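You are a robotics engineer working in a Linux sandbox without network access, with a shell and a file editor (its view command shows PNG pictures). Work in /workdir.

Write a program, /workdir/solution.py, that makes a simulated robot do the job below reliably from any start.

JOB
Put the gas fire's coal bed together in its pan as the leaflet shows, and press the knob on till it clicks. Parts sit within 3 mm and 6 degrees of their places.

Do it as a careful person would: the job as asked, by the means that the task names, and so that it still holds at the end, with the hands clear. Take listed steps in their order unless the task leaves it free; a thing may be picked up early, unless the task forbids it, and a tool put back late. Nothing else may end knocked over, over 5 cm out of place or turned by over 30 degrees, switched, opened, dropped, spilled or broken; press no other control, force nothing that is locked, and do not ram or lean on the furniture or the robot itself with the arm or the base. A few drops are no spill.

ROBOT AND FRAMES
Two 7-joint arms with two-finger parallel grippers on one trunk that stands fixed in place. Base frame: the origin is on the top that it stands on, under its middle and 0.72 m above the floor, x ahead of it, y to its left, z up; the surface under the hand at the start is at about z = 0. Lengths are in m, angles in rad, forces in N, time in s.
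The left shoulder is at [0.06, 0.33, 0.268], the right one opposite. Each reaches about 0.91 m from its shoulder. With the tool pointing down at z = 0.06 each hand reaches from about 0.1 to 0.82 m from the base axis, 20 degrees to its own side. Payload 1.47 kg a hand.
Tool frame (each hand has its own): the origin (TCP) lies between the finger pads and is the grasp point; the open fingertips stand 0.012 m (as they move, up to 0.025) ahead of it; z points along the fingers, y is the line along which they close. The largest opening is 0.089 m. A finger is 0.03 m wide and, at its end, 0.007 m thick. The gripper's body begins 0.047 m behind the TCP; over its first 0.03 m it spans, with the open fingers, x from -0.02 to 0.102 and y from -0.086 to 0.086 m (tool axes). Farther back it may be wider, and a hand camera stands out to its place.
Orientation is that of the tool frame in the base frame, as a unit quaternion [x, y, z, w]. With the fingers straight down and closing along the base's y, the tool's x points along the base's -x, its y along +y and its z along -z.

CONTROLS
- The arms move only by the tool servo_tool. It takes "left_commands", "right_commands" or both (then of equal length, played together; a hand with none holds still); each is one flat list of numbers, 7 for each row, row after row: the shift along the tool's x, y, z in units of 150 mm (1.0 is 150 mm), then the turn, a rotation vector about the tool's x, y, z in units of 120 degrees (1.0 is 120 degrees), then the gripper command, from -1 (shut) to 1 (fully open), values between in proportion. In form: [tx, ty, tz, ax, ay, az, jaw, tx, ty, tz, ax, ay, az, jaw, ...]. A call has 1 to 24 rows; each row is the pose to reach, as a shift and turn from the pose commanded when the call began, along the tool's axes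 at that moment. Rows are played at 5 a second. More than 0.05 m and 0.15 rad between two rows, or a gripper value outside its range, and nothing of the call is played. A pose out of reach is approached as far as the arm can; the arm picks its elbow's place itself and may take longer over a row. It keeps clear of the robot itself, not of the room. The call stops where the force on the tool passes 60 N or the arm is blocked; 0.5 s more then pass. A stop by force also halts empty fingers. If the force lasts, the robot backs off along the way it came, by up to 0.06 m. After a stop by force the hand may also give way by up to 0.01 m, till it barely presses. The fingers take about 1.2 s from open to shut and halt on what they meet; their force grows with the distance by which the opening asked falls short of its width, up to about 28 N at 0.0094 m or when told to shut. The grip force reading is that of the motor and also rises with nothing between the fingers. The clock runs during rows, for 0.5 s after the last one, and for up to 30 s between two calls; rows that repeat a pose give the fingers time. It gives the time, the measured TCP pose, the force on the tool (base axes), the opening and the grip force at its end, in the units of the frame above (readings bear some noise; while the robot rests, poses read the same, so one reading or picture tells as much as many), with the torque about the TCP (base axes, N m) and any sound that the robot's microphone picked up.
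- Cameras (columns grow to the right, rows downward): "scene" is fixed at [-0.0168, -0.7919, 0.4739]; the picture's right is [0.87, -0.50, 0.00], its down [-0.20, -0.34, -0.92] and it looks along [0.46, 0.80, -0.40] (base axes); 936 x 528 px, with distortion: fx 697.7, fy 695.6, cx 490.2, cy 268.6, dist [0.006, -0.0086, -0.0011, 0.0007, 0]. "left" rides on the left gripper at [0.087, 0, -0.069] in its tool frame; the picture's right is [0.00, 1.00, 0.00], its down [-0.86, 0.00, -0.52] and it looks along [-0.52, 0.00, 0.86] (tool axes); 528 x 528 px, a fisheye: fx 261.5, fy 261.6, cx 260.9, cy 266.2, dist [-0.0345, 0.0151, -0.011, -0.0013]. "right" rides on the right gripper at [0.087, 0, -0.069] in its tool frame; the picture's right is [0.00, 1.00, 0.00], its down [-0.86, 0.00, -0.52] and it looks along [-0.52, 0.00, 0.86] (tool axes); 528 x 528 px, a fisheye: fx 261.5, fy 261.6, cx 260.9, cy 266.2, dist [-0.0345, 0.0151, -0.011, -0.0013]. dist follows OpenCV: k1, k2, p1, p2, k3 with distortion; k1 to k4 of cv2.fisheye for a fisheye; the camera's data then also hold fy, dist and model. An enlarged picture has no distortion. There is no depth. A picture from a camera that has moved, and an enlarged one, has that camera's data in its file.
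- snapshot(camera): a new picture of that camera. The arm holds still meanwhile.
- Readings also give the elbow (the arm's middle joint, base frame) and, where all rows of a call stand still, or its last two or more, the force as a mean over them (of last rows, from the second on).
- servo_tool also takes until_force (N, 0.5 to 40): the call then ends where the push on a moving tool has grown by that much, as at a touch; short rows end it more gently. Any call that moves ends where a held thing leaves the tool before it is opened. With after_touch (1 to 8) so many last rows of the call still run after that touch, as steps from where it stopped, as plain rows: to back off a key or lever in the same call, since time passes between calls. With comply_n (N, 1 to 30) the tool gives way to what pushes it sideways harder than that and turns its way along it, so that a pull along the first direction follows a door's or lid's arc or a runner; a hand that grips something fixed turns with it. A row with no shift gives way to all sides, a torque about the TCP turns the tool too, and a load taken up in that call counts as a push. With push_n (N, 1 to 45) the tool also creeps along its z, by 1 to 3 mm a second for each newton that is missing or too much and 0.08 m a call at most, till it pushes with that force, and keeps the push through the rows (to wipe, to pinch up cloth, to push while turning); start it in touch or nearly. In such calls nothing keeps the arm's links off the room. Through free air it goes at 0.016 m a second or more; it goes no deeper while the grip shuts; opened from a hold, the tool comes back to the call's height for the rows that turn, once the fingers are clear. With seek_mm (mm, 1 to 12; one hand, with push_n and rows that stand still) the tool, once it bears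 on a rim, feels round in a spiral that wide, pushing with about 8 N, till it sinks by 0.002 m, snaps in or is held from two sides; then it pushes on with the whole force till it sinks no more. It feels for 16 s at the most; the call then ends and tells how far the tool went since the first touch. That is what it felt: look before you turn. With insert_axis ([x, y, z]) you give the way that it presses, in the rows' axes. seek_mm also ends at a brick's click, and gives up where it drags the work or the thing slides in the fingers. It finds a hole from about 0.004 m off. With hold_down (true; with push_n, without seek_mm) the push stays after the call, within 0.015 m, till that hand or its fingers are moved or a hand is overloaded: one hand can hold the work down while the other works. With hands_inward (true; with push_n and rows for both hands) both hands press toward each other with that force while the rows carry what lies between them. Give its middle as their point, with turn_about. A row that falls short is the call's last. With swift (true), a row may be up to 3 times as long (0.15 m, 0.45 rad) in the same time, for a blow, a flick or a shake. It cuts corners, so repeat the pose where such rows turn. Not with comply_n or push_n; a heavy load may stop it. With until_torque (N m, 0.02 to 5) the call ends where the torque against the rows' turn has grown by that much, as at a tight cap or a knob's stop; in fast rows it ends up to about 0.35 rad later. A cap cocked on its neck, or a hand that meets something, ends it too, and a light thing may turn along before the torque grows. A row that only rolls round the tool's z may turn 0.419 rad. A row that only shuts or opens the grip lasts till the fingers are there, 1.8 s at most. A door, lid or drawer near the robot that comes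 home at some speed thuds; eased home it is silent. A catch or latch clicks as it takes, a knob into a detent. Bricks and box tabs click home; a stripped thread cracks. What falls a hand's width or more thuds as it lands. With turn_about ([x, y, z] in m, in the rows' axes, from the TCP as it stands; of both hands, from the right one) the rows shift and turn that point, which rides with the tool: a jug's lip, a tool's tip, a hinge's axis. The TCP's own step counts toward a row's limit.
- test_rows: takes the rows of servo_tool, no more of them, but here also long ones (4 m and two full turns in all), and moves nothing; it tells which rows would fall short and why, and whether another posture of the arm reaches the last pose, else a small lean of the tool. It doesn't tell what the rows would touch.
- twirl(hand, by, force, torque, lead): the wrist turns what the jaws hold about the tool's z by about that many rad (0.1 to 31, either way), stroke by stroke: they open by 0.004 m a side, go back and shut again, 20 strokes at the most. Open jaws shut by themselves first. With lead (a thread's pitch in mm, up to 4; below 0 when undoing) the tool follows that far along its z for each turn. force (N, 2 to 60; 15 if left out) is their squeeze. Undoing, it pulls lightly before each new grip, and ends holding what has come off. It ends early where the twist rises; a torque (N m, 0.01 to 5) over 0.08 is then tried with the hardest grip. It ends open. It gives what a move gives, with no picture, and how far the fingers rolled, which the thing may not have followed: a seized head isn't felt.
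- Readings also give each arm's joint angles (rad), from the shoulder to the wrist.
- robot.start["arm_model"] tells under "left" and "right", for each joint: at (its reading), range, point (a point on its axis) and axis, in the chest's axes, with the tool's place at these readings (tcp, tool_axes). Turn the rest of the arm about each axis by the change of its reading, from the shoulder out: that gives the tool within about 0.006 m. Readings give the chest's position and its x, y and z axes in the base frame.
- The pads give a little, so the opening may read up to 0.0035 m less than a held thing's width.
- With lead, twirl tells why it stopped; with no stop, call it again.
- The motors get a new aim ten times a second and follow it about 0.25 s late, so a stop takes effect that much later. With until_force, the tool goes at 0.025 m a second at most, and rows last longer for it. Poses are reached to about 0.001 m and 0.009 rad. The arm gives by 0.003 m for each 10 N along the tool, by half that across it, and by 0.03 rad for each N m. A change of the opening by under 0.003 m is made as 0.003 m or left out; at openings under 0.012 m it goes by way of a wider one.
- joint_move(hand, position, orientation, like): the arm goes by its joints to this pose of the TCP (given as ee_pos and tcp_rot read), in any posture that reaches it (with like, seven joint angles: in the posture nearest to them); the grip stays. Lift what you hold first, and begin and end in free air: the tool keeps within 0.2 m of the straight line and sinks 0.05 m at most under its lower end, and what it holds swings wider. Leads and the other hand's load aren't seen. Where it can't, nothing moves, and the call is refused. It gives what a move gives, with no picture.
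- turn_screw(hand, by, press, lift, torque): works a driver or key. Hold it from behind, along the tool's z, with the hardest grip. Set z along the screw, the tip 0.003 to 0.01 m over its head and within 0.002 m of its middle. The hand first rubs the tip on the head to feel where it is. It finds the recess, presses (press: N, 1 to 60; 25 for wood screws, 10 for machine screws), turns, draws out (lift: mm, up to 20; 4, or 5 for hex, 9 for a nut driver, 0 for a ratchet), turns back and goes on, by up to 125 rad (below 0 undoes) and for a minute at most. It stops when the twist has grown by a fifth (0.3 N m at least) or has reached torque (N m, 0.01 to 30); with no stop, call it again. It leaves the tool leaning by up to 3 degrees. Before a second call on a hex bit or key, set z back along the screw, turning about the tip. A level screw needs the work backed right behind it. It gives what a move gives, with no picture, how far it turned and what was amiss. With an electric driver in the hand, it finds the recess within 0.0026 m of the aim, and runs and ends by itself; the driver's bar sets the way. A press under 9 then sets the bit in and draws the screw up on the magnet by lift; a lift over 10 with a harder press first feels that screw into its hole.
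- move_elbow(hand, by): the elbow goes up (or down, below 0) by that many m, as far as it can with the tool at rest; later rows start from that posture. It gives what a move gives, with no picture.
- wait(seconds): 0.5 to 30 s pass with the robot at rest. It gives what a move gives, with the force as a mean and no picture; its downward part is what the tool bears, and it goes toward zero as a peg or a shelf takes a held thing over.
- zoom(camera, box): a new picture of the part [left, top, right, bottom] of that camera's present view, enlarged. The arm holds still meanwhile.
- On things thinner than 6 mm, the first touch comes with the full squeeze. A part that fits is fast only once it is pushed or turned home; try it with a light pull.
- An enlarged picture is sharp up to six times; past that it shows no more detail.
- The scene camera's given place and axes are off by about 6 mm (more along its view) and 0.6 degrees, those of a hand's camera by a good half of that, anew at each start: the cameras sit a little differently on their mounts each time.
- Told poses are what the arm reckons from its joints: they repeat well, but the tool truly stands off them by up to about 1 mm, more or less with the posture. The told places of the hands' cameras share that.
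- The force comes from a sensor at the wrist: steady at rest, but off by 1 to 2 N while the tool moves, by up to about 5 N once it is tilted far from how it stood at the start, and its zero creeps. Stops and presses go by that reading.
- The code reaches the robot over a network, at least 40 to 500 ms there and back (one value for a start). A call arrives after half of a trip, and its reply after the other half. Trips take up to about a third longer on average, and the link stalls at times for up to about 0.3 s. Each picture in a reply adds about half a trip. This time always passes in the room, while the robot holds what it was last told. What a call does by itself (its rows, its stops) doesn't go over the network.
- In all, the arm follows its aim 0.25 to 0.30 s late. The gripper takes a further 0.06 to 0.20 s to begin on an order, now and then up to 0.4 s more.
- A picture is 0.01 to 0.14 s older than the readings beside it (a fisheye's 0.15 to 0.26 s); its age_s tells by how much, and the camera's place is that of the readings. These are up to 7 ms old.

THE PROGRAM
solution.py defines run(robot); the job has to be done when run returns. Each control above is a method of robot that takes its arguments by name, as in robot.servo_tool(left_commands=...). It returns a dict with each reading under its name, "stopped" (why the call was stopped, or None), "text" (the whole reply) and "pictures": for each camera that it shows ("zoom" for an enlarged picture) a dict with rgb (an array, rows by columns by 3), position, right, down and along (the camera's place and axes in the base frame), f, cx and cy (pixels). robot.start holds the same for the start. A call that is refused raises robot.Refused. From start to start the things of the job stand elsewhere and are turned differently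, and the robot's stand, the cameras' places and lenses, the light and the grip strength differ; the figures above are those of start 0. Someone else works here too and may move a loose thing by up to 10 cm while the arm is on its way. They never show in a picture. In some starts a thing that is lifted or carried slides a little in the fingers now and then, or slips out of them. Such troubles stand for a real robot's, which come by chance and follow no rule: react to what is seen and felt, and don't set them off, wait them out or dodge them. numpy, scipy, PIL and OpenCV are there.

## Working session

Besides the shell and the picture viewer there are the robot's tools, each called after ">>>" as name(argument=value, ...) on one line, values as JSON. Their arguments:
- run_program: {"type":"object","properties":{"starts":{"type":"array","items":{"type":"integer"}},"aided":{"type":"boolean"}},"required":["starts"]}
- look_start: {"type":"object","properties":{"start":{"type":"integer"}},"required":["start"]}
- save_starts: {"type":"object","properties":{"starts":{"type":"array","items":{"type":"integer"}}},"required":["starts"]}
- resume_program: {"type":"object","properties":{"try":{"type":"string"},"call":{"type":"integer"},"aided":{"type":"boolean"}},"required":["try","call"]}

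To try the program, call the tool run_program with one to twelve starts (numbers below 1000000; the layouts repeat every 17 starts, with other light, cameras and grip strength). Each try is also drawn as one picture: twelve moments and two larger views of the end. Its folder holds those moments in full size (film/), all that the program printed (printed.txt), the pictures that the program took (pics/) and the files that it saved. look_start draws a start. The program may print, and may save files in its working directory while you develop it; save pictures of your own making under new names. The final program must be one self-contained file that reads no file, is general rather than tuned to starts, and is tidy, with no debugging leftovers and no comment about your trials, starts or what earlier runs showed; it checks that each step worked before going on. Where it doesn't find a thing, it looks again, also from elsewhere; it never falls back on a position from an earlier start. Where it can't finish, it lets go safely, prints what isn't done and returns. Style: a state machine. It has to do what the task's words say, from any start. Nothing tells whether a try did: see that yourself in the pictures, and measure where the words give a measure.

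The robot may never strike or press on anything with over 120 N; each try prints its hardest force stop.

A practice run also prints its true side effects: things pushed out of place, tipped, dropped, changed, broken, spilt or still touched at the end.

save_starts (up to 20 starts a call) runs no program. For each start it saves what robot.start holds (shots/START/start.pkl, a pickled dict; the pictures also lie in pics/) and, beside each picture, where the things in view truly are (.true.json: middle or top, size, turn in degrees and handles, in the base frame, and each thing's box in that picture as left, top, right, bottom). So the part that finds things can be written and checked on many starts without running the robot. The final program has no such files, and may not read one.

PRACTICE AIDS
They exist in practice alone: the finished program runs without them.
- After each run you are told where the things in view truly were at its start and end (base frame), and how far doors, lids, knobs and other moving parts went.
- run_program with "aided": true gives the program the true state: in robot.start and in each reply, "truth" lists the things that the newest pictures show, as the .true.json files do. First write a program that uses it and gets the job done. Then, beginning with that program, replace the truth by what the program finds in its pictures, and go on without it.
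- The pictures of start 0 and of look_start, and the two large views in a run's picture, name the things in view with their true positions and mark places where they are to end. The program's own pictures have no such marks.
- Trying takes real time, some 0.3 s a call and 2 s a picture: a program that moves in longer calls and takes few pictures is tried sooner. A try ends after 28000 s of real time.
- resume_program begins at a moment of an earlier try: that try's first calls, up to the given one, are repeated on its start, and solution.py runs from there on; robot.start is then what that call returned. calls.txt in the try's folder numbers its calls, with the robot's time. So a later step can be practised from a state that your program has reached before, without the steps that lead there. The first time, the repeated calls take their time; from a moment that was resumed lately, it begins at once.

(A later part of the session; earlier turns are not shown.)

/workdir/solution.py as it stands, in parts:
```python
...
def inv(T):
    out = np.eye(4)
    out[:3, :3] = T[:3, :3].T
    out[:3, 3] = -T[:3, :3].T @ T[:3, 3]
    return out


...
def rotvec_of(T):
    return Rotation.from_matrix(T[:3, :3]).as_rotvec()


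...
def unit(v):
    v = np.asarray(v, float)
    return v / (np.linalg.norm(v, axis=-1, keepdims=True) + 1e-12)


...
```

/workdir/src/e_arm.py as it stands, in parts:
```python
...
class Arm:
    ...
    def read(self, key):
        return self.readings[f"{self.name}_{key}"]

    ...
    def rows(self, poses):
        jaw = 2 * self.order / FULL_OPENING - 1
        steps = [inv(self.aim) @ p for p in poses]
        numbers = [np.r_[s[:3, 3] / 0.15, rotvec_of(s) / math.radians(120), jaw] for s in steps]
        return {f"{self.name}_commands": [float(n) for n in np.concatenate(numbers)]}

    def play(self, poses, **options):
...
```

View /workdir/runs/011_start12/film.png

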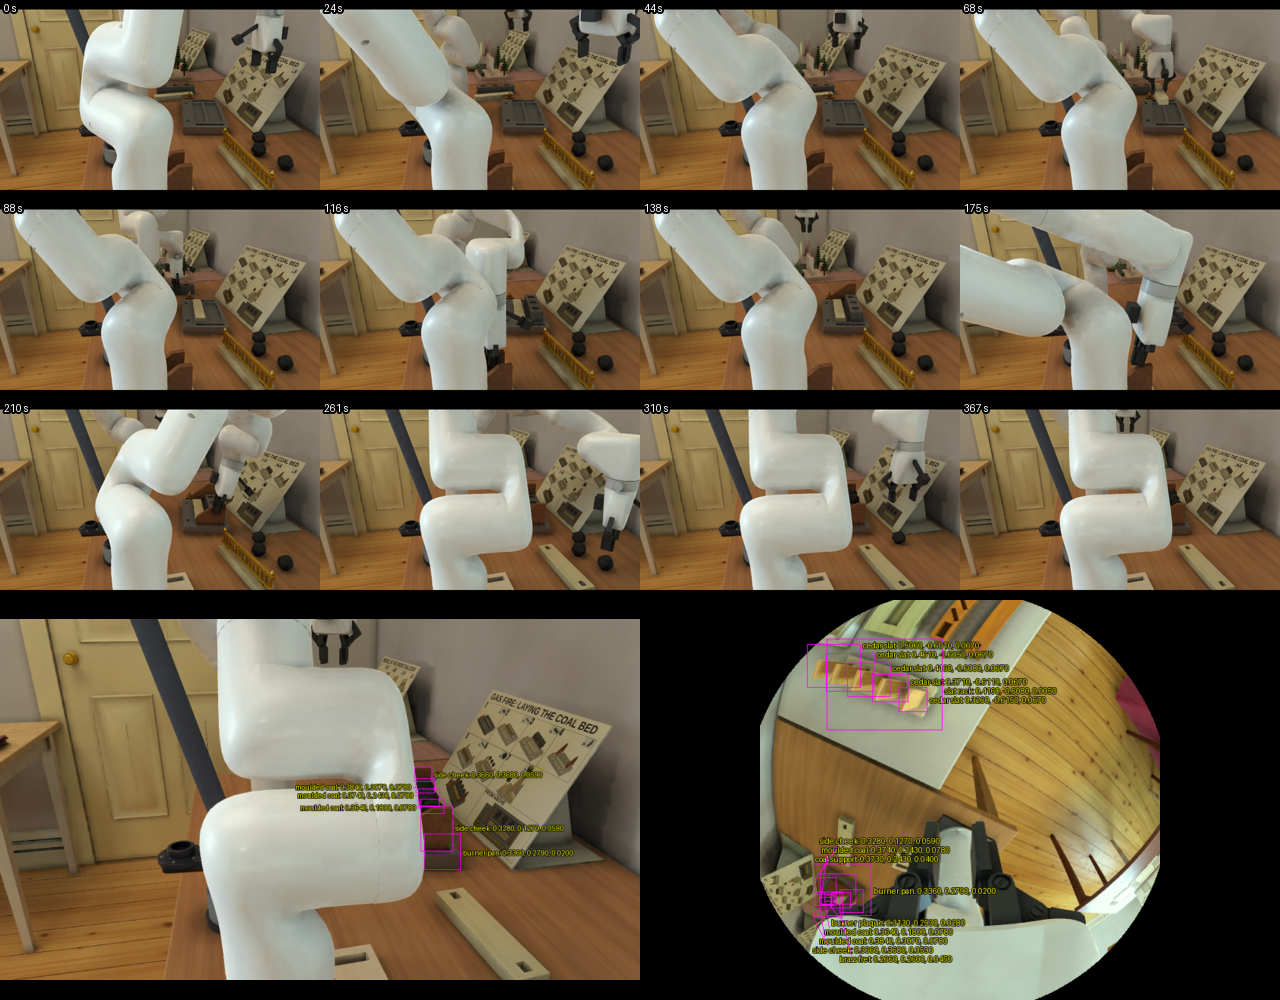

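```bash
cd /workdir && python - <<'E'
s=open('src/e_arm.py').read()
s=s.replace('''        steps = [inv(self.aim) @ p for p in poses]
        numbers = [np.r_[s[:3, 3] / 0.15, rotvec_of(s) / math.radians(120), jaw] for s in steps]
        return {f"{self.name}_commands": [float(n) for n in np.concatenate(numbers)]}
''','''        numbers, turn = [], np.zeros(3)
        for step in (inv(self.aim) @ p for p in poses):
            short = rotvec_of(step)
            turn = min((short, short - 2 * math.pi * unit(short)), key=lambda r: np.linalg.norm(r - turn))
            numbers += [*step[:3, 3] / 0.15, *turn / math.radians(120), jaw]
        return {f"{self.name}_commands": [float(n) for n in numbers]}
''')
open('src/e_arm.py','w').write(s)
E
cat src/[a-f]_*.py devlog.py aided1.py > solution.py; python -c "import solution"
```

```text
(no output)
```

>>> run_program(starts=[102,103,104,105,106,107,108,109,110,111,112,113], aided=true)

```text
start 102: the program ran to its end; ended at 371 s after 300 calls; force stops 0; side effects: none; picture: runs/012_start102/film.png
truly, at the start (base frame, m): burner pan middle [0.352, 0.175, 0.029], turned -90.0 degrees; burner plaque middle [0.28, 0.391, 0.013], turned 5.0 degrees; coal support middle [0.326, 0.517, 0.025], turned 1.0 degrees; moulded coal middle [0.554, 0.003, 0.021], turned -82.0 degrees; moulded coal middle [0.515, -0.075, 0.021], turned 14.0 degrees; moulded coal middle [0.612, -0.206, 0.021], turned 86.0 degrees; side cheek middle [0.28, -0.318, 0.058], turned -66.0 degrees; side cheek middle [0.304, -0.373, 0.058], turned -66.0 degrees; brass fret middle [0.405, -0.153, 0.044], turned -83.0 degrees; valve knob middle [0.161, 0.267, 0.011], turned -156.0 degrees; gas fire leaflet middle [0.576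, 0.269, 0.132], turned -81.0 degrees; fret stand middle [0.405, -0.153, 0.011], turned -83.0 degrees; cheek rack middle [0.292, -0.346, 0.011], turned -66.0 degrees
truly, at the end (base frame, m): burner pan middle [0.352, 0.175, 0.029], turned -90.0 degrees; burner plaque middle [0.242, 0.448, 0.013], turned 7.0 degrees; coal support middle [0.394, 0.145, 0.049], turned -90.0 degrees; moulded coal middle [0.396, 0.21, 0.087], turned -29.0 degrees; moulded coal middle [0.395, 0.146, 0.087], turned 31.0 degrees; moulded coal middle [0.395, 0.081, 0.087], turned 119.0 degrees; side cheek middle [0.369, 0.267, 0.068], turned -90.0 degrees; side cheek middle [0.369, 0.023, 0.075], turned -90.0 degrees; brass fret middle [0.286, 0.146, 0.054], turned -90.0 degrees; valve knob middle [0.308, 0.323, 0.056], turned -35.0 degrees; verandah post middle [0.282, 0.758, 0.079], turned -82.0 degrees; short pine tree middle [0.358, 0.753, 0.075], turned -82.0 degrees; cedar slat middle [0.4, -0.709, 0.076], turned -82.0 degrees; verandah post middle [0.272, 0.827, 0.079], turned -82.0 degrees; cedar slat middle [0.445, -0.703, 0.076], turned -82.0 degrees; cedar slat middle [0.489, -0.698, 0.076], turned -82.0 degrees
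re': [0.279, -0.319, 0.058], 'size': [0.014, 0.104, 0.1], 'yaw': -65.0, 'tilt': 0, 'foot_top_z': [0.008, 0.108]}
side cheek right ((0, 14, 62), 90, 0) cost 6.5 twist 0.36 -1.08 cpu 0.0 call 110
       lift [0.6 0.2 0.5] tilt 0 w 0.0139 f 27.6 call 121
       hover [ 0.6 -0.3  0. ] tilt 0 w 0.0139 f 28.0 call 127
      short 0.0 end [ 0.  1. -0.] tilt 0  [ 0.8  0.9  0.6  0.9 -0.5  1.4  1.3]
side cheek right ((0, 14, 62), 90, 0) cost 3.7 twist 0.56 -0.83 cpu 0.0 call 133
      SLID lift [-0.5  0.3 33.8] tilt 8 w 0.0139 f 28.0 call 145
   LOST {'name': 'side cheek', 'centre': [0.304, -0.373, 0.064], 'size': [0.014, 0.104, 0.1], 'yaw': -66.0, 'tilt': 8, 'foot_top_z': [0.007, 0.121]}
side cheek right ((0, 14, 62), 90, 0) cost 3.7 twist 0.56 -0.83 cpu 0.0 call 152
      SLID lift [-0.2  0.9 -7.7] tilt 8 w 0.0139 f 28.0 call 163
      SLID hover [0.5 0.6 0.6] tilt 11 w 0.0139 f 27.9 call 168
      short 8.4 end [-0.  1. -1.] tilt 10  [-0.2  0.2  1.1  2.1 -0.2  1.   1. ]
brass fret left ((0, 0, 36), 0, -12) cost 0.2 twist -0.5 -0.9 cpu 0.1 call 177
       lift [-0.6 -0.6  0.7] tilt 0 w 0.0101 f 27.8 call 189
       hover [-0.4 -0.1 -0.3] tilt 0 w 0.0101 f 27.6 call 194
      short 13.4 end [-1.   0.5 -0. ] tilt 0  [ 0.4 -0.7  0.2  2.8  0.4  0.9 -1.2]
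moulded coal left ((0, 0, 11), 300, 0) cost 4.9 twist -0.08 -0.02 cpu 0.7 call 200
       lift [-0.2 -0.5  0. ] tilt 0 w 0.0463 f 27.5 call 211
       hover [ 0.1 -0.2  0.4] tilt 0 w 0.0463 f 27.5 call 216
      short 0.4 end [0.  0.5 0. ] tilt 0  [ 0.2 -0.2  0.2  2.4  0.1  0.9 -0.1]
moulded coal left ((0, 0, 11), 345, 0) cost 5.3 twist -1.11 -0.44 cpu 0.4 call 222
      SLID lift [-0.5 -1.1  0.6] tilt 3 w 0.0451 f 27.3 call 233
      SLID hover [-0.6 -1.1  0.2] tilt 3 w 0.0451 f 26.3 call 238
      short 0.4 end [-1.   1.5  0. ] tilt 0  [ 0.1 -0.3  0.2  2.5  0.1  0.9 -0.5]
moulded coal right ((0, 0, 11), 285, 0) cost 4.9 twist -0.03 -0.1 cpu 0.2 call 247
      SLID lift [0.3 0.1 3.6] tilt 2 w 0.0451 f 27.6 call 259
      SLID hover [-0.5 -0.2  3.9] tilt 2 w 0.0451 f 28.1 call 264
      short 4.0 end [-0.   0.5  0. ] tilt 0  [ 0.1  0.4  0.8  1.9 -0.3  1.   0.3]
valve knob left ((0, 0, 5), 90, 25) cost 3.3 twist -0.55 0.78 cpu 0.7 call 273
       lift [ 0.1 -0.7  0.2] tilt 0 w 0.0341 f 28.2 call 285
       hover [ 0.8 -0.  -0.1] tilt 1 w 0.0336 f 28.2 call 291
      short -6.1 end [-0.  1.  1.] tilt 0  [-0.3 -0.3  0.1  2.6  0.3  1.2  0.4]
DONE 8
lowest elbows {'left': (0.4531, 208), 'right': (0.3959, 128)} pictures 62

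start 103: the program ran to its end; ended at 260 s after 282 calls; force stops 0; side effects: none; picture: runs/012_start103/film.png
truly, at the start (base frame, m): burner pan middle [0.394, 0.24, 0.021], turned -96.0 degrees; burner plaque middle [0.462, 0.488, 0.005], turned -4.0 degrees; coal support middle [0.416, 0.583, 0.017], turned -17.0 degrees; moulded coal middle [0.486, -0.014, 0.013], turned -101.0 degrees; moulded coal middle [0.464, -0.09, 0.013], turned -9.0 degrees; moulded coal middle [0.474, -0.184, 0.013], turned 65.0 degrees; side cheek middle [0.161, -0.084, 0.05], turned -122.0 degrees; side cheek middle [0.129, -0.135, 0.05], turned -122.0 degrees; brass fret middle [0.387, -0.089, 0.036], turned -100.0 degrees; valve knob middle [0.197, 0.348, 0.003], turned 150.0 degrees; fret stand middle [0.387, -0.089, 0.003], turned -100.0 degrees; gas fire leaflet middle [0.66, 0.131, 0.124], turned -100.0 degrees; cheek rack middle [0.145, -0.11, 0.003], turned -122.0 degrees
truly, at the end (base frame, m): burner pan middle [0.394, 0.24, 0.021], turned -96.0 degrees; burner plaque middle [0.462, 0.488, 0.005], turned -4.0 degrees; coal support middle [0.416, 0.583, 0.017], turned -17.0 degrees; moulded coal middle [0.435, 0.276, 0.036], turned 168.0 degrees; moulded coal middle [0.429, 0.183, 0.037], turned 148.0 degrees; moulded coal middle [0.423, 0.127, 0.036], turned 91.0 degrees; side cheek middle [0.394, 0.088, 0.06], turned -96.0 degrees; side cheek middle [0.129, -0.135, 0.05], turned -122.0 degrees; brass fret middle [0.325, 0.217, 0.046], turned -96.0 degrees; valve knob middle [0.197, 0.348, 0.003], turned 150.0 degrees; cedar slat middle [0.237, -0.618, 0.069], turned -99.0 degrees; cedar slat middle [0.281, -0.625, 0.069], turned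 -99.0 degrees; cedar slat middle [0.326, -0.632, 0.069], turned -99.0 degrees; cedar slat middle [0.37, -0.639, 0.069], turned -99.0 degrees; cedar slat middle [0.415, -0.646, 0.069], turned -99.0 degrees; slat rack middle [0.326, -0.632, 0.006], turned -99.0 degrees
rue
   rejected left ((0, 0, 11), 225, 0) 0.6 True True
   rejected left ((0, 0, 11), 270, 0) 0.6 True True
   rejected left ((0, 0, 11), 210, 0) 0.6 True True
FAILED no option moulded coal 180
   NO ROUTE left [ 0.4   0.07  0.33  0.   -0.    3.06] [ 0.3   1.    0.34  0.    0.   -0.  ]
moulded coal right ((0, 0, 11), 315, 0) cost 0.0 twist 0.01 0.29 cpu 0.8 call 171
       lift [-0.7 -0.1  0.1] tilt 0 w 0.0457 f 22.8 call 183
       hover [-0.2 -0.2 -0.9] tilt 0 w 0.0457 f 23.1 call 188
      short -14.8 end [  7.3  -1.7 -60. ] tilt 72 BAD [-1.5 -0.7  2.2  1.6  0.6  1.2 -0.7]
   NO ROUTE left [ 0.4   0.07  0.33  0.   -0.    3.06] [ 0.3   1.    0.34  0.    0.   -0.  ]
moulded coal right ((0, 0, 11), 135, 0) cost 0.0 twist -0.04 0.29 cpu 0.6 call 201
       lift [0.  0.2 0.2] tilt 0 w 0.0457 f 23.3 call 212
       hover [ 0.6  0.2 -0. ] tilt 0 w 0.0457 f 23.4 call 217
   MOVED moulded coal [-1. -8.  0.] yaw 1 tilt 72 at after moulded coal call 222
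      short 2.7 end [-88.7   2.3 -55. ] tilt 82 BAD [-1.5 -0.7  2.2  1.5  0.6  1.2 -0.7]
   rejected left ((0, 0, 11), 330, 0) 0.0 True True
   rejected left ((0, 0, 11), 345, 0) 0.0 True True
   rejected left ((0, 0, 11), 0, 0) 0.0 True True
   NO ROUTE left [ 0.4   0.07  0.33  0.   -0.    3.06] [ 0.3   1.    0.34  0.    0.   -0.  ]
moulded coal right ((0, 0, 11), 0, 0) cost 0.0 twist -0.69 0.29 cpu 0.5 call 236
       lift [-0.1 -1.2 -0.1] tilt 0 w 0.0464 f 23.1 call 248
       hover [-0.2  0.   0.4] tilt 1 w 0.0464 f 23.7 call 253
   MOVED moulded coal [-3. 46.  0.] yaw -86 tilt 82 at after moulded coal call 258
      short -0.1 end [-41.   -1.7 -56. ] tilt 79 BAD [-1.4 -0.9  2.   1.5  0.8  1.3 -0.7]
   rejected left ((0, 0, 5), 240, 25) 3.2 True True
   rejected left ((0, 0, 5), 255, 25) 3.2 True True
   rejected left ((0, 0, 5), 270, 25) 3.3 True True
   rejected left ((0, 0, 5), 165, 25) 3.7 True True
   rejected left ((0, 0, 5), 225, 15) 3.8 True True
   rejected left ((0, 0, 5), 255, 32) 3.9 True True
   rejected left ((0, 0, 5), 270, 32) 4.0 True True
   rejected left ((0, 0, 5), 150, 32) 4.1 True True
   rejected left ((0, 0, 5), 285, 32) 4.1 True True
   rejected left ((0, 0, 5), 240, 15) 4.2 True True
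   rejected left ((0, 0, 5), 240, 32) 4.2 True True
   rejected left ((0, 0, 5), 150, 25) 4.4 True True
FAILED no option valve knob 94
   NO ROUTE left [ 0.4   0.07  0.33  0.   -0.    3.06] [ 0.3   1.    0.34  0.    0.   -0.  ]
DONE 2
lowest elbows {'left': (0.478, 74), 'right': (0.4198, 242)} pictures 32

start 104: the program ran to its end; ended at 426 s after 289 calls; force stops 0; side effects: none; picture: runs/012_start104/film.png
truly, at the start (base frame, m): burner pan middle [0.371, 0.121, 0.021], turned -81.0 degrees; burner plaque middle [0.297, 0.357, 0.005], turned 21.0 degrees; coal support middle [0.243, 0.451, 0.017], turned 13.0 degrees; moulded coal middle [0.552, -0.107, 0.013], turned -82.0 degrees; moulded coal middle [0.513, -0.193, 0.013], turned -4.0 degrees; moulded coal middle [0.57, -0.259, 0.013], turned 26.0 degrees; side cheek middle [0.251, -0.376, 0.05], turned -62.0 degrees; side cheek middle [0.279, -0.429, 0.05], turned -62.0 degrees; brass fret middle [0.43, -0.232, 0.036], turned -79.0 degrees; valve knob middle [0.198, 0.258, 0.003], turned -148.0 degrees; fret stand middle [0.43, -0.232, 0.003], turned -79.0 degrees; gas fire leaflet middle [0.591, 0.162, 0.124], turned -89.0 degrees; cheek rack middle [0.265, -0.403, 0.003], turned -62.0 degrees
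truly, at the end (base frame, m): burner pan middle [0.371, 0.121, 0.021], turned -81.0 degrees; burner plaque middle [0.358, 0.088, 0.029], turned -81.0 degrees; coal support middle [0.418, 0.097, 0.041], turned -81.0 degrees; moulded coal middle [0.428, 0.035, 0.079], turned -21.0 degrees; moulded coal middle [0.408, 0.16, 0.079], turned 39.0 degrees; moulded coal middle [0.419, 0.097, 0.079], turned 69.0 degrees; side cheek middle [0.41, -0.027, 0.06], turned -81.0 degrees; side cheek middle [0.373, 0.214, 0.06], turned -81.0 degrees; brass fret middle [0.31, 0.081, 0.046], turned -81.0 degrees; valve knob middle [0.304, 0.261, 0.048], turned -126.0 degrees; verandah post middle [0.32, 0.712, 0.071], turned -83.0 degrees; short pine tree middle [0.397, 0.706, 0.067], turned -83.0 degrees; verandah post middle [0.311, 0.781, 0.071], turned -83.0 degrees; cedar slat middle [0.433, -0.756, 0.069], turned -83.0 degrees; cheek rack middle [0.265, -0.403, 0.003], turned -62.0 degrees; post rack middle [0.321, 0.782, 0.005], turned -83.0 degrees
lt 0 w 0.0502 f 27.3 call 77
       hover [-0.4 -0.1 -0.1] tilt 0 w 0.0502 f 27.6 call 82
      short -0.0 end [0.1 0.3 0. ] tilt 0  [ 0.6 -0.   0.   2.3 -0.   0.8 -0.8]
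side cheek right ((0, 14, 62), 90, 0) cost 4.6 twist 0.87 -0.88 cpu 0.1 call 91
       lift [-0.2 -0.1  0.1] tilt 0 w 0.0139 f 27.6 call 116
       hover [-0.1  0.4 -0.1] tilt 0 w 0.0139 f 28.0 call 122
      short 0.3 end [ 0.5  0.5 -0. ] tilt 0  [ 0.7  0.7  0.4  1.3 -0.3  1.2  1. ]
side cheek right ((0, 14, 62), 90, 0) cost 4.1 twist 0.68 -0.54 cpu 0.0 call 128
       lift [-0.  -0.4  0.2] tilt 0 w 0.0139 f 28.1 call 140
       hover [-0.4  0.8  0.2] tilt 0 w 0.0139 f 27.3 call 145
      short 0.6 end [ 0.3 -0.6 -0. ] tilt 0  [ 0.1  0.1  0.6  2.1 -0.1  0.9  0.6]
brass fret left ((0, 0, 36), 0, -12) cost 0.6 twist -0.39 -0.64 cpu 0.1 call 154
       lift [0.1 0.9 0.5] tilt 0 w 0.0099 f 27.9 call 167
       hover [0.4 0.1 0.7] tilt 0 w 0.0099 f 27.9 call 172
      short -0.1 end [-0. -0. -0.] tilt 0  [ 0.6 -0.4  0.1  2.7  0.3  0.7 -0.9]
moulded coal right ((0, 0, 11), 345, 0) cost 4.9 twist 0.05 0.07 cpu 0.7 call 181
       lift [ 0.7 -0.4 -0.2] tilt 0 w 0.0452 f 27.9 call 193
       hover [ 0.  -0.3 -0. ] tilt 0 w 0.0452 f 27.4 call 198
      short 1.1 end [0.1 0.3 0. ] tilt 0  [ 0.4  0.4  0.5  1.8 -0.2  1.   0.1]
moulded coal right ((0, 0, 11), 15, 0) cost 5.0 twist -0.1 -0.01 cpu 0.5 call 204
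       lift [-0.7  0.5 -0.5] tilt 0 w 0.0459 f 27.7 call 215
       hover [-0.8  0.9  0.3] tilt 0 w 0.0459 f 28.1 call 220
      short -0.4 end [0.3 0.3 0. ] tilt 0  [ 0.6  0.5  0.5  1.5 -0.3  1.1  0.2]
moulded coal left ((0, 0, 11), 345, 0) cost 5.5 twist -0.97 0.05 cpu 0.3 call 229
       lift [ 0.7 -1.1 -0.1] tilt 0 w 0.0452 f 27.5 call 241
       hover [ 0.  -1.  -0.2] tilt 0 w 0.0452 f 27.4 call 246
      short 0.2 end [-0.1  0.3  0. ] tilt 0  [ 0.5  0.1  0.2  2.1 -0.   0.9  0.1]
   rejected right ((0, 0, 5), 225, 0) 2.4 True True
   rejected right ((0, 0, 5), 210, 0) 2.4 True True
   rejected right ((0, 0, 5), 240, 0) 2.4 True True
   rejected right ((0, 0, 5), 195, 0) 2.4 True True
   rejected right ((0, 0, 5), 255, 0) 2.4 True True
valve knob right ((0, 0, 5), 180, 0) cost 2.5 twist -0.78 -0.24 cpu 0.7 call 260
       lift [-0.3  0.1 -0.1] tilt 0 w 0.034 f 28.3 call 273
       hover [ 0.1  0.4 -0.2] tilt 0 w 0.034 f 28.5 call 278
      short -3.0 end [-0.8  0.7  1. ] tilt 0  [ 0.7  0.8  0.6  1.4 -0.5  1.1  0.5]
DONE 9
lowest elbows {'left': (0.4099, 235), 'right': (0.428, 279)} pictures 55

start 105: the program ran to its end; ended at 373 s after 300 calls; force stops 0; side effects: none; picture: runs/012_start105/film.png
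truly, at the start (base frame, m): burner pan middle [0.336, 0.118, 0.024], turned -97.0 degrees; burner plaque middle [0.326, 0.341, 0.008], turned -7.0 degrees; coal support middle [0.216, 0.455, 0.02], turned 6.0 degrees; moulded coal middle [0.481, -0.138, 0.016], turned -84.0 degrees; moulded coal middle [0.501, -0.218, 0.016], turned -1.0 degrees; moulded coal middle [0.517, -0.32, 0.016], turned 34.0 degrees; side cheek middle [0.204, -0.36, 0.053], turned -113.0 degrees; side cheek middle [0.18, -0.415, 0.053], turned -113.0 degrees; brass fret middle [0.343, -0.238, 0.04], turned -100.0 degrees; valve knob middle [0.214, 0.267, 0.006], turned -169.0 degrees; gas fire leaflet middle [0.598, 0.126, 0.128], turned -89.0 degrees; fret stand middle [0.343, -0.238, 0.006], turned -100.0 degrees; cheek rack middle [0.192, -0.388, 0.006], turned -113.0 degrees
truly, at the end (base frame, m): burner pan middle [0.336, 0.118, 0.024], turned -97.0 degrees; burner plaque middle [0.314, 0.091, 0.032], turned -97.0 degrees; coal support middle [0.373, 0.083, 0.049], turned -97.0 degrees; moulded coal middle [0.286, 0.041, 0.064], turned -132.0 degrees; moulded coal middle [0.301, 0.14, 0.065], turned -170.0 degrees; moulded coal middle [0.301, 0.084, 0.066], turned 144.0 degrees; side cheek middle [0.363, 0.207, 0.063], turned -97.0 degrees; side cheek middle [0.33, -0.034, 0.071], turned -97.0 degrees; brass fret middle [0.266, 0.097, 0.05], turned -97.0 degrees; valve knob middle [0.31, 0.271, 0.051], turned 173.0 degrees; cedar slat middle [0.217, -0.756, 0.072], turned -96.0 degrees; cedar slat middle [0.262, -0.76, 0.072], turned -96.0 degrees; cedar slat middle [0.306, -0.765, 0.072], turned -96.0 degrees; cedar slat middle [0.351, -0.769, 0.072], turned -96.0 degrees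; verandah post middle [0.439, 0.699, 0.074], turned -96.0 degrees; cedar slat middle [0.396, -0.774, 0.072], turned -96.0 degrees
l 113
       lift [0.3 0.5 0.4] tilt 0 w 0.0141 f 21.5 call 139
       hover [-0.7  0.2 -0.1] tilt 0 w 0.0141 f 21.7 call 145
      short 0.4 end [ 0.4 -0.   0. ] tilt 0  [ 0.7  0.7  0.4  1.2 -0.   1.4  1.1]
side cheek right ((0, 14, 62), 90, 15) cost 5.2 twist 0.19 -0.91 cpu 0.0 call 151
       lift [ 0.9 -0.6 -0.9] tilt 1 w 0.0141 f 22.1 call 163
       hover [ 0.5 -0.3 -0.7] tilt 1 w 0.0141 f 22.0 call 168
      short 16.3 end [-0.4 -3.4  0. ] tilt 9 BAD [0.3 0.  0.4 2.1 0.2 1.2 0.7]
FAILED no option side cheek 0
brass fret left ((0, 0, 36), 0, -12) cost 1.0 twist -0.64 -0.86 cpu 0.1 call 177
       lift [ 0.3 -0.3  0.4] tilt 0 w 0.0099 f 21.6 call 190
      SLID hover [-0.5 -0.1  5.7] tilt 2 w 0.0099 f 22.1 call 195
      short 6.5 end [-0.7  0.6  0. ] tilt 0  [ 0.9 -0.6 -0.1  2.8  0.1  0.8 -1. ]
moulded coal left ((0, 0, 11), 60, 0) cost 4.9 twist 0.42 0.02 cpu 0.7 call 201
       lift [-0.9 -1.3 -0.4] tilt 0 w 0.0464 f 22.1 call 212
       hover [-1.2 -0.6 -0.3] tilt 0 w 0.0464 f 21.3 call 217
      short 16.5 end [ 30.4 -66.3 -35. ] tilt 123 BAD [ 0.7 -0.2 -0.1  2.4 -0.   0.9  0. ]
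moulded coal right ((0, 0, 11), 15, 0) cost 4.9 twist -0.0 0.01 cpu 0.4 call 226
       lift [ 0.4 -0.1 -0.3] tilt 0 w 0.0461 f 21.6 call 238
       hover [ 0.1 -0.4 -0.4] tilt 0 w 0.0461 f 21.4 call 243
      short 16.7 end [  1.7 -13.4  -6. ] tilt 34 BAD [ 0.5  0.2  0.4  1.9 -0.1  1.   0.1]
moulded coal right ((0, 0, 11), 330, 0) cost 6.1 twist 0.05 -1.04 cpu 0.2 call 249
       lift [-0.1 -2.   0.2] tilt 0 w 0.0445 f 21.3 call 260
   MOVED moulded coal [-18. -13.  -1.] yaw 27 tilt 127 at hover moulded coal call 265
   MOVED moulded coal [14.  1. 26.] yaw 20 tilt 0 at hover moulded coal call 265
      SLID hover [-69.5 -26.4  36.8] tilt 174 w 0.0445 f 21.9 call 265
   MOVED moulded coal [-1. -7.  0.] yaw -7 tilt 127 at lost call 271
   MOVED moulded coal [-74.   0. -45.] yaw 120 tilt 153 at lost call 271
   LOST {'name': 'moulded coal', 'centre': [0.301, 0.14, 0.065], 'size': [0.047, 0.047, 0.042], 'yaw': -169.0, 'tilt': 169, 'foot_top_z': [0.039, 0.092]}
FAILED no option moulded coal 0
FAILED no option moulded coal 0
valve knob right ((0, 0, 5), 270, 0) cost 2.7 twist 0.44 0.27 cpu 0.6 call 272
       lift [0.  0.5 0.2] tilt 0 w 0.0339 f 21.8 call 284
       hover [0.2 0.3 0. ] tilt 0 w 0.0339 f 21.8 call 289
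      short 1.3 end [-0.7  0.5  1. ] tilt 0  [ 0.8  0.8  0.5  1.3 -0.4  1.2 -0.1]
DONE 5
lowest elbows {'left': (0.4409, 206), 'right': (0.428, 290)} pictures 62

start 106: the program ran to its end; ended at 453 s after 272 calls; force stops 0; side effects: none; picture: runs/012_start106/film.png
truly, at the start (base frame, m): burner pan middle [0.441, 0.219, 0.025], turned -98.0 degrees; burner plaque middle [0.335, 0.487, 0.009], turned -11.0 degrees; coal support middle [0.449, 0.573, 0.021], turned -23.0 degrees; moulded coal middle [0.46, -0.018, 0.017], turned -100.0 degrees; moulded coal middle [0.455, -0.082, 0.017], turned -8.0 degrees; moulded coal middle [0.596, -0.106, 0.017], turned 44.0 degrees; side cheek middle [0.172, -0.07, 0.054], turned -84.0 degrees; side cheek middle [0.178, -0.13, 0.054], turned -84.0 degrees; brass fret middle [0.371, -0.114, 0.041], turned -98.0 degrees; valve knob middle [0.264, 0.323, 0.007], turned 137.0 degrees; fret stand middle [0.371, -0.114, 0.007], turned -98.0 degrees; gas fire leaflet middle [0.661, 0.227, 0.129], turned -97.0 degrees; cheek rack middle [0.175, -0.1, 0.007], turned -84.0 degrees
truly, at the end (base frame, m): burner pan middle [0.441, 0.219, 0.025], turned -98.0 degrees; burner plaque middle [0.418, 0.192, 0.033], turned -99.0 degrees; coal support middle [0.478, 0.183, 0.045], turned -98.0 degrees; moulded coal middle [0.488, 0.247, 0.083], turned -52.0 degrees; moulded coal middle [0.479, 0.183, 0.083], turned 67.0 degrees; moulded coal middle [0.469, 0.12, 0.083], turned 69.0 degrees; side cheek middle [0.47, 0.307, 0.064], turned -98.0 degrees; side cheek middle [0.435, 0.066, 0.072], turned -98.0 degrees; brass fret middle [0.371, 0.199, 0.051], turned -98.0 degrees; valve knob middle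 [0.418, 0.372, 0.052], turned 111.0 degrees; cedar slat middle [0.224, -0.643, 0.073], turned -99.0 degrees; cedar slat middle [0.269, -0.65, 0.073], turned -99.0 degrees; cedar slat middle [0.313, -0.657, 0.073], turned -99.0 degrees; cedar slat middle [0.358, -0.664, 0.073], turned -99.0 degrees; cedar slat middle [0.402, -0.67, 0.073], turned -99.0 degrees; slat rack middle [0.313, -0.657, 0.01], turned -99.0 degrees
       hover [-0.5  0.1 -0.7] tilt 0 w 0.038 f 27.1 call 58
      short 8.3 end [ 0.8 -0.4  0. ] tilt 0  [ 0.3 -0.1  0.1  2.5  0.   0.8 -1.4]
coal support left ((0, 0, 27), 0, 0) cost 5.8 twist -0.96 -1.37 cpu 0.0 call 64
       lift [-0.2  0.1 -1. ] tilt 0 w 0.05 f 27.6 call 75
       hover [-0.4 -0.4 -0. ] tilt 0 w 0.05 f 27.6 call 80
      short 9.0 end [ 0.5 -0.8  0. ] tilt 0  [ 0.2  0.   0.1  2.3  0.   0.9 -1.4]
side cheek left ((0, 14, 62), 90, 0) cost 4.9 twist 1.37 -0.08 cpu 0.0 call 87
       lift [ 0.1 -0.2 -0.9] tilt 1 w 0.014 f 28.2 call 98
       hover [-0.3 -0.6 -0.3] tilt 0 w 0.014 f 28.2 call 103
      short 0.3 end [ 0.8  0.5 -0. ] tilt 0  [ 0.1 -0.1 -0.   2.3 -0.   0.9 -0.1]
side cheek right ((0, 14, 62), 90, 0) cost 4.0 twist -0.89 -0.93 cpu 0.1 call 111
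       lift [-0.1  0.2 -0.4] tilt 0 w 0.014 f 28.1 call 136
      SLID hover [ 1.4  0.  12.1] tilt 5 w 0.014 f 27.5 call 141
      short 23.7 end [ 0.3 -0.6 -0. ] tilt 10  [-0.   0.5  1.   1.7 -0.4  1.2  1.2]
brass fret right ((0, 0, 36), 180, -12) cost 0.8 twist 0.83 0.4 cpu 0.0 call 147
       lift [ 1.  -0.2 -0.2] tilt 0 w 0.0096 f 27.5 call 158
       hover [-0.2 -0.7  0.4] tilt 0 w 0.0096 f 27.7 call 163
      short -0.5 end [-0.5 -0.  -0. ] tilt 0  [ 0.3  0.6  0.9  1.8 -0.5  0.8 -0.1]
moulded coal left ((0, 0, 11), 270, 0) cost 5.3 twist -0.9 -0.06 cpu 0.7 call 172
       lift [ 0.2  1.  -0.6] tilt 0 w 0.0468 f 27.2 call 184
       hover [ 0.1  0.9 -0.2] tilt 0 w 0.0468 f 27.0 call 190
      short 0.1 end [0.4 0.1 0. ] tilt 0  [ 0.1 -0.   0.2  2.2  0.   0.9 -0.1]
moulded coal left ((0, 0, 11), 0, 0) cost 6.6 twist -1.03 -0.73 cpu 0.4 call 196
       lift [ 0.  -0.1 -0.8] tilt 0 w 0.0464 f 27.2 call 207
       hover [-0.6  0.1 -0.6] tilt 0 w 0.0464 f 27.7 call 212
      short -0.6 end [-0.3  0.1  0. ] tilt 0  [ 0.  -0.   0.2  2.3  0.   0.9 -0.7]
moulded coal right ((0, 0, 11), 345, 0) cost 4.9 twist 0.11 0.08 cpu 0.3 call 221
       lift [ 0.9 -1.3 -0.4] tilt 1 w 0.0448 f 26.6 call 233
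       hover [ 0.4 -0.9 -0.5] tilt 1 w 0.0448 f 26.3 call 238
      short 0.9 end [ 0.1 -1.   0. ] tilt 0  [ 0.2  0.7  0.8  1.5 -0.5  1.2  0.2]
valve knob left ((0, 0, 5), 240, 15) cost 2.2 twist 0.32 -0.25 cpu 0.5 call 247
       lift [0.6 0.  0.2] tilt 0 w 0.0336 f 27.8 call 258
       hover [ 0.6 -0.8  0. ] tilt 0 w 0.0336 f 27.5 call 263
      short 2.2 end [-0.3  0.9  1. ] tilt 0  [-0.2 -0.   0.1  2.3 -0.1  1.1 -0.2]
DONE 9
lowest elbows {'left': (0.4779, 178), 'right': (0.451, 239)} pictures 55

start 107: the program ran to its end; ended at 422 s after 264 calls; force stops 0; side effects: none; picture: runs/012_start107/film.png
truly, at the start (base frame, m): burner pan middle [0.426, -0.137, 0.02], turned -89.0 degrees; burner plaque middle [0.312, 0.112, 0.004], turned -9.0 degrees; coal support middle [0.253, 0.221, 0.016], turned -22.0 degrees; moulded coal middle [0.536, -0.374, 0.012], turned -83.0 degrees; moulded coal middle [0.465, -0.432, 0.012], turned -6.0 degrees; moulded coal middle [0.484, -0.534, 0.012], turned 27.0 degrees; side cheek middle [0.226, -0.52, 0.049], turned -86.0 degrees; side cheek middle [0.231, -0.58, 0.049], turned -86.0 degrees; brass fret middle [0.366, -0.482, 0.035], turned -96.0 degrees; valve knob middle [0.219, 0.0, 0.002], turned -167.0 degrees; fret stand middle [0.366, -0.482, 0.002], turned -96.0 degrees; cheek rack middle [0.228, -0.55, 0.002], turned -86.0 degrees; gas fire leaflet middle [0.647, -0.104, 0.123], turned -94.0 degrees
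truly, at the end (base frame, m): burner pan middle [0.426, -0.137, 0.02], turned -89.0 degrees; burner plaque middle [0.409, -0.168, 0.028], turned -89.0 degrees; coal support middle [0.469, -0.166, 0.04], turned -89.0 degrees; moulded coal middle [0.471, -0.231, 0.078], turned -43.0 degrees; moulded coal middle [0.468, -0.166, 0.078], turned 31.0 degrees; moulded coal middle [0.468, -0.102, 0.078], turned 106.0 degrees; side cheek middle [0.441, -0.045, 0.059], turned -89.0 degrees; side cheek middle [0.444, -0.289, 0.059], turned -89.0 degrees; brass fret middle [0.36, -0.168, 0.045], turned 91.0 degrees; valve knob middle [0.379, 0.01, 0.046], turned 177.0 degrees; cheek rack middle [0.228, -0.549, 0.002], turned -86.0 degrees; fretwork beam middle [0.382, 0.542, 0.021], turned -94.0 degrees; verandah post middle [0.447, 0.538, 0.07], turned -94.0 degrees; verandah post middle [0.443, 0.468, 0.07], turned -94.0 degrees; fret stand middle [0.366, -0.482, 0.002], turned -96.0 degrees; post rack middle [0.457, 0.537, 0.004], turned -94.0 degrees
1.1 1.2 0.7] tilt 0 w 0.0381 f 27.8 call 58
      short 0.7 end [ 0.7 -0.   0. ] tilt 0  [ 0.7  0.6  0.3  1.6 -0.2  1.  -0.5]
coal support left ((0, 0, 27), 0, 0) cost 6.3 twist 0.13 -0.67 cpu 0.0 call 64
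       lift [ 0.4 -0.8 -0. ] tilt 0 w 0.0504 f 27.0 call 75
       hover [ 0.5 -0.4  0.5] tilt 0 w 0.0504 f 27.3 call 80
      short -0.5 end [ 0.7 -0.   0. ] tilt 0  [ 0.7  0.7  0.3  1.3 -0.2  1.1 -0.6]
side cheek right ((0, 14, 62), 90, 0) cost 3.9 twist 0.88 -0.61 cpu 0.1 call 89
       lift [0.7 0.1 0. ] tilt 0 w 0.0141 f 27.7 call 113
       hover [ 1.   0.1 -0.2] tilt 0 w 0.0141 f 27.7 call 119
      short 0.2 end [0.3 0.6 0. ] tilt 0  [ 0.   0.2  0.6  2.1 -0.1  0.9  0.7]
side cheek right ((0, 14, 62), 90, 0) cost 3.7 twist 1.0 -0.09 cpu 0.0 call 125
       lift [ 0.2 -0.2  0.6] tilt 0 w 0.0141 f 27.8 call 137
       hover [0.6 0.3 0.6] tilt 0 w 0.0141 f 28.2 call 142
      short 14.9 end [ 0.3 -0.7  0. ] tilt 0  [-0.3 -0.2  0.4  2.4  0.1  0.9  0. ]
brass fret right ((0, 0, 36), 0, -12) cost 0.7 twist -1.23 1.11 cpu 0.1 call 148
       lift [0.1 0.5 0.5] tilt 0 w 0.0099 f 27.6 call 159
      SLID hover [-0.3  0.4  5.7] tilt 1 w 0.0099 f 28.4 call 165
      short 4.9 end [-0.2 -0.   0. ] tilt 0  [ 0.4 -0.4 -0.   2.7  0.3  0.8 -1.4]
moulded coal right ((0, 0, 11), 345, 0) cost 4.9 twist -0.12 -0.1 cpu 0.4 call 171
       lift [-0.5 -0.7 -0.5] tilt 0 w 0.0451 f 27.6 call 183
       hover [-0.2 -1.   0.2] tilt 0 w 0.0451 f 27.2 call 188
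      short -0.1 end [-0.3 -1.   0. ] tilt 0  [ 0.1 -0.   0.3  2.3  0.   0.9  0.1]
moulded coal right ((0, 0, 11), 300, 0) cost 4.9 twist -0.13 0.29 cpu 0.3 call 194
       lift [-0.9 -0.5 -0.2] tilt 0 w 0.0464 f 26.7 call 205
       hover [-0.6  0.1  0.2] tilt 0 w 0.0464 f 27.3 call 210
      short -0.2 end [-0.3  0.1  0. ] tilt 0  [ 0.2  0.1  0.3  2.2 -0.   0.9 -0.3]
moulded coal right ((0, 0, 11), 90, 0) cost 4.9 twist 0.21 0.56 cpu 0.1 call 216
       lift [-0.5  0.6 -0. ] tilt 0 w 0.0467 f 27.6 call 227
       hover [0.2 0.1 0.5] tilt 0 w 0.0467 f 27.5 call 232
      short 0.7 end [0.8 0.9 0. ] tilt 0  [ 0.1 -0.1  0.2  2.3  0.   0.9 -0.6]
valve knob right ((0, 0, 5), 225, 0) cost 1.2 twist -0.11 -0.02 cpu 0.6 call 238
       lift [-0.2  0.2  0.7] tilt 0 w 0.0339 f 28.1 call 249
       hover [0.4 0.7 0.7] tilt 0 w 0.0339 f 27.9 call 254
   HEARD snap call 255
      short -0.1 end [0.2 0.6 0. ] tilt 0  [ 0.3  0.1  0.6  2.2 -0.1  0.8  0.1]
DONE 9
lowest elbows {'left': (0.4389, 81), 'right': (0.5218, 222)} pictures 55

start 108: the program ran to its end; ended at 363 s after 278 calls; force stops 0; side effects: none; picture: runs/012_start108/film.png
truly, at the start (base frame, m): burner pan middle [0.37, 0.088, 0.022], turned -96.0 degrees; burner plaque middle [0.344, 0.308, 0.006], turned -3.0 degrees; coal support middle [0.242, 0.411, 0.018], turned 18.0 degrees; moulded coal middle [0.535, -0.18, 0.015], turned -111.0 degrees; moulded coal middle [0.456, -0.177, 0.015], turned -13.0 degrees; moulded coal middle [0.463, -0.274, 0.015], turned 23.0 degrees; side cheek middle [0.235, -0.418, 0.051], turned -118.0 degrees; side cheek middle [0.206, -0.471, 0.051], turned -118.0 degrees; brass fret middle [0.373, -0.275, 0.038], turned -90.0 degrees; valve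 knob middle [0.133, 0.161, 0.004], turned 169.0 degrees; fret stand middle [0.373, -0.275, 0.004], turned -90.0 degrees; gas fire leaflet middle [0.64, 0.08, 0.126], turned -92.0 degrees; cheek rack middle [0.221, -0.444, 0.004], turned -118.0 degrees
truly, at the end (base frame, m): burner pan middle [0.37, 0.088, 0.022], turned -96.0 degrees; burner plaque middle [0.35, 0.06, 0.03], turned -96.0 degrees; coal support middle [0.409, 0.054, 0.042], turned -96.0 degrees; moulded coal middle [0.404, -0.01, 0.081], turned -156.0 degrees; moulded coal middle [0.416, 0.118, 0.081], turned 23.0 degrees; moulded coal middle [0.409, 0.054, 0.081], turned 70.0 degrees; side cheek middle [0.37, -0.065, 0.061], turned -96.0 degrees; side cheek middle [0.396, 0.178, 0.061], turned -96.0 degrees; brass fret middle [0.301, 0.065, 0.048], turned -96.0 degrees; valve knob middle [0.341, 0.24, 0.05], turned 174.0 degrees; verandah post middle [0.418, 0.66, 0.072], turned -92.0 degrees; cedar slat middle [0.294, -0.806, 0.07], turned -92.0 degrees; cheek rack middle [0.22, -0.444, 0.004], turned -118.0 degrees; fretwork beam middle [0.356, 0.732, 0.023], turned -92.0 degrees; cedar slat middle [0.339, -0.808, 0.07], turned -92.0 degrees; short pine tree middle [0.493, 0.643, 0.069], turned -92.0 degrees
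   hover [-0.5 -0.9 -1.2] tilt 0 w 0.038 f 27.3 call 59
      short 0.7 end [-0.1  0.5  0. ] tilt 0  [ 0.6 -0.1  0.2  2.5  0.   0.8 -0.9]
coal support left ((0, 0, 27), 0, 0) cost 9.1 twist -0.1 -1.01 cpu 0.0 call 65
       lift [-0.3  0.1  0. ] tilt 0 w 0.05 f 27.4 call 77
       hover [-0.1 -0.3 -0.7] tilt 0 w 0.05 f 27.0 call 83
      short -0.3 end [-0.3 -0.2  0. ] tilt 0  [ 1.   0.  -0.4  2.3  0.   0.8 -1. ]
side cheek right ((0, 14, 62), 90, 0) cost 4.2 twist 0.26 -1.07 cpu 0.1 call 92
       lift [ 0.4 -0.1 -0.3] tilt 0 w 0.0141 f 27.6 call 118
       hover [ 0.9 -0.4 -0.5] tilt 0 w 0.0141 f 28.2 call 124
      short 0.0 end [-0.2  0.5 -0. ] tilt 0  [ 0.7  0.6  0.3  1.5 -0.2  1.1  1.2]
side cheek right ((0, 14, 62), 90, 0) cost 4.0 twist -0.02 -0.79 cpu 0.0 call 130
       lift [-0.4  0.3 -0.9] tilt 0 w 0.0141 f 28.6 call 142
       hover [-0.4 -0.2 -0.1] tilt 0 w 0.0141 f 27.4 call 147
      short 0.0 end [ 0.2 -0.  -0. ] tilt 0  [ 0.3 -0.1  0.4  2.3  0.   0.9  0.7]
brass fret left ((0, 0, 36), 0, -12) cost 0.7 twist -0.48 -0.85 cpu 0.1 call 156
       lift [ 0.3  0.  -0.5] tilt 0 w 0.0097 f 27.5 call 169
       hover [-0.5  0.1  0.2] tilt 0 w 0.0097 f 27.5 call 174
      short 0.4 end [ 0.1  0.3 -0. ] tilt 0  [ 1.  -0.4 -0.3  2.7  0.1  0.7 -1. ]
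moulded coal right ((0, 0, 11), 345, 0) cost 4.9 twist 0.0 0.11 cpu 0.7 call 183
       lift [-0.6 -0.4 -1. ] tilt 0 w 0.0452 f 27.8 call 195
       hover [-0.7 -0.1 -0.8] tilt 0 w 0.0452 f 27.6 call 200
      short 0.5 end [-0.3 -0.2 -0. ] tilt 0  [ 0.5  0.2  0.3  2.  -0.1  1.  -0. ]
moulded coal right ((0, 0, 11), 30, 0) cost 4.9 twist -0.07 0.04 cpu 0.5 call 206
       lift [-0.5 -0.3 -0.5] tilt 0 w 0.0456 f 26.6 call 217
       hover [-0.2  0.1 -1. ] tilt 0 w 0.0456 f 27.1 call 222
      short -0.3 end [-0.6  0.1 -0. ] tilt 0  [ 0.6  0.4  0.4  1.7 -0.2  1.   0.1]
moulded coal right ((0, 0, 11), 195, 0) cost 5.0 twist 1.16 -0.07 cpu 0.3 call 228
       lift [ 0.6 -0.8 -1. ] tilt 0 w 0.046 f 26.7 call 239
       hover [ 0.6 -1.4 -0.5] tilt 0 w 0.046 f 26.7 call 244
      short -0.3 end [-0.1  1.6 -0. ] tilt 0  [ 0.3  0.1  0.4  2.2 -0.   0.9  0.1]
valve knob right ((0, 0, 5), 270, 0) cost 2.4 twist -0.04 0.35 cpu 0.6 call 251
       lift [ 0.8  1.1 -0.6] tilt 0 w 0.034 f 27.8 call 262
       hover [ 0.3  1.1 -0.5] tilt 0 w 0.034 f 28.0 call 267
      short -2.2 end [-0.1  0.3  2. ] tilt 0  [ 0.7  0.7  0.5  1.4 -0.4  1.1 -0.1]
DONE 9
lowest elbows {'left': (0.442, 166), 'right': (0.4361, 268)} pictures 55

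start 109: the program ran to its end; ended at 486 s after 278 calls; force stops 0; side effects: none; picture: runs/012_start109/film.png
truly, at the start (base frame, m): burner pan middle [0.355, 0.042, 0.029], turned -96.0 degrees; burner plaque middle [0.344, 0.278, 0.013], turned -6.0 degrees; coal support middle [0.371, 0.398, 0.025], turned -4.0 degrees; moulded coal middle [0.459, -0.227, 0.021], turned -98.0 degrees; moulded coal middle [0.543, -0.255, 0.021], turned -61.0 degrees; moulded coal middle [0.47, -0.412, 0.021], turned 70.0 degrees; side cheek middle [0.188, -0.396, 0.058], turned -101.0 degrees; side cheek middle [0.176, -0.455, 0.058], turned -101.0 degrees; brass fret middle [0.357, -0.278, 0.044], turned -96.0 degrees; valve knob middle [0.169, 0.119, 0.011], turned 143.0 degrees; gas fire leaflet middle [0.605, 0.027, 0.132], turned -89.0 degrees; fret stand middle [0.357, -0.278, 0.011], turned -96.0 degrees; cheek rack middle [0.182, -0.426, 0.011], turned -101.0 degrees
truly, at the end (base frame, m): burner pan middle [0.355, 0.042, 0.029], turned -96.0 degrees; burner plaque middle [0.334, 0.014, 0.037], turned -96.0 degrees; coal support middle [0.394, 0.008, 0.049], turned -96.0 degrees; moulded coal middle [0.401, 0.073, 0.087], turned -21.0 degrees; moulded coal middle [0.388, -0.056, 0.087], turned 54.0 degrees; moulded coal middle [0.394, 0.009, 0.087], turned 114.0 degrees; side cheek middle [0.38, 0.132, 0.068], turned -96.0 degrees; side cheek middle [0.355, -0.111, 0.068], turned -96.0 degrees; brass fret middle [0.286, 0.019, 0.054], turned -96.0 degrees; valve knob middle [0.325, 0.193, 0.056], turned -157.0 degrees; cedar slat middle [0.217, -0.824, 0.076], turned -97.0 degrees; cedar slat middle [0.262, -0.829, 0.076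], turned -97.0 degrees; cheek rack middle [0.182, -0.426, 0.011], turned -101.0 degrees; verandah post middle [0.475, 0.625, 0.079], turned -97.0 degrees; cedar slat middle [0.306, -0.835, 0.076], turned -97.0 degrees; fretwork beam middle [0.42, 0.703, 0.03], turned -97.0 degrees
0, 0, 27), 0, 0) cost 5.1 twist -0.29 -0.91 cpu 0.0 call 65
       lift [ 0.3  0.2 -0.2] tilt 0 w 0.05 f 27.6 call 76
       hover [0.4 0.2 0.7] tilt 0 w 0.05 f 27.7 call 81
      short 0.3 end [ 0.7 -0.1  0. ] tilt 0  [ 0.4  0.1  0.4  2.2 -0.   0.9 -0.9]
side cheek right ((0, 14, 62), 90, 15) cost 6.0 twist 0.25 -1.04 cpu 0.1 call 90
       lift [-0.5 -0.2 -0. ] tilt 0 w 0.014 f 27.3 call 115
       hover [-1.2 -0.9  0.7] tilt 0 w 0.014 f 27.4 call 121
      short -0.6 end [-0.2  0.5 -0. ] tilt 0  [ 0.5  0.5  0.4  1.5 -0.   1.3  1. ]
side cheek right ((0, 14, 62), 90, 15) cost 5.2 twist 0.57 -0.71 cpu 0.0 call 128
       lift [ 0.3 -1.1  0.2] tilt 0 w 0.014 f 27.7 call 140
       hover [-0.4 -0.4  0.1] tilt 0 w 0.014 f 27.5 call 145
      short -0.2 end [ 0.2 -0.  -0. ] tilt 0  [ 0.2 -0.1  0.3  2.2  0.2  1.2  0.5]
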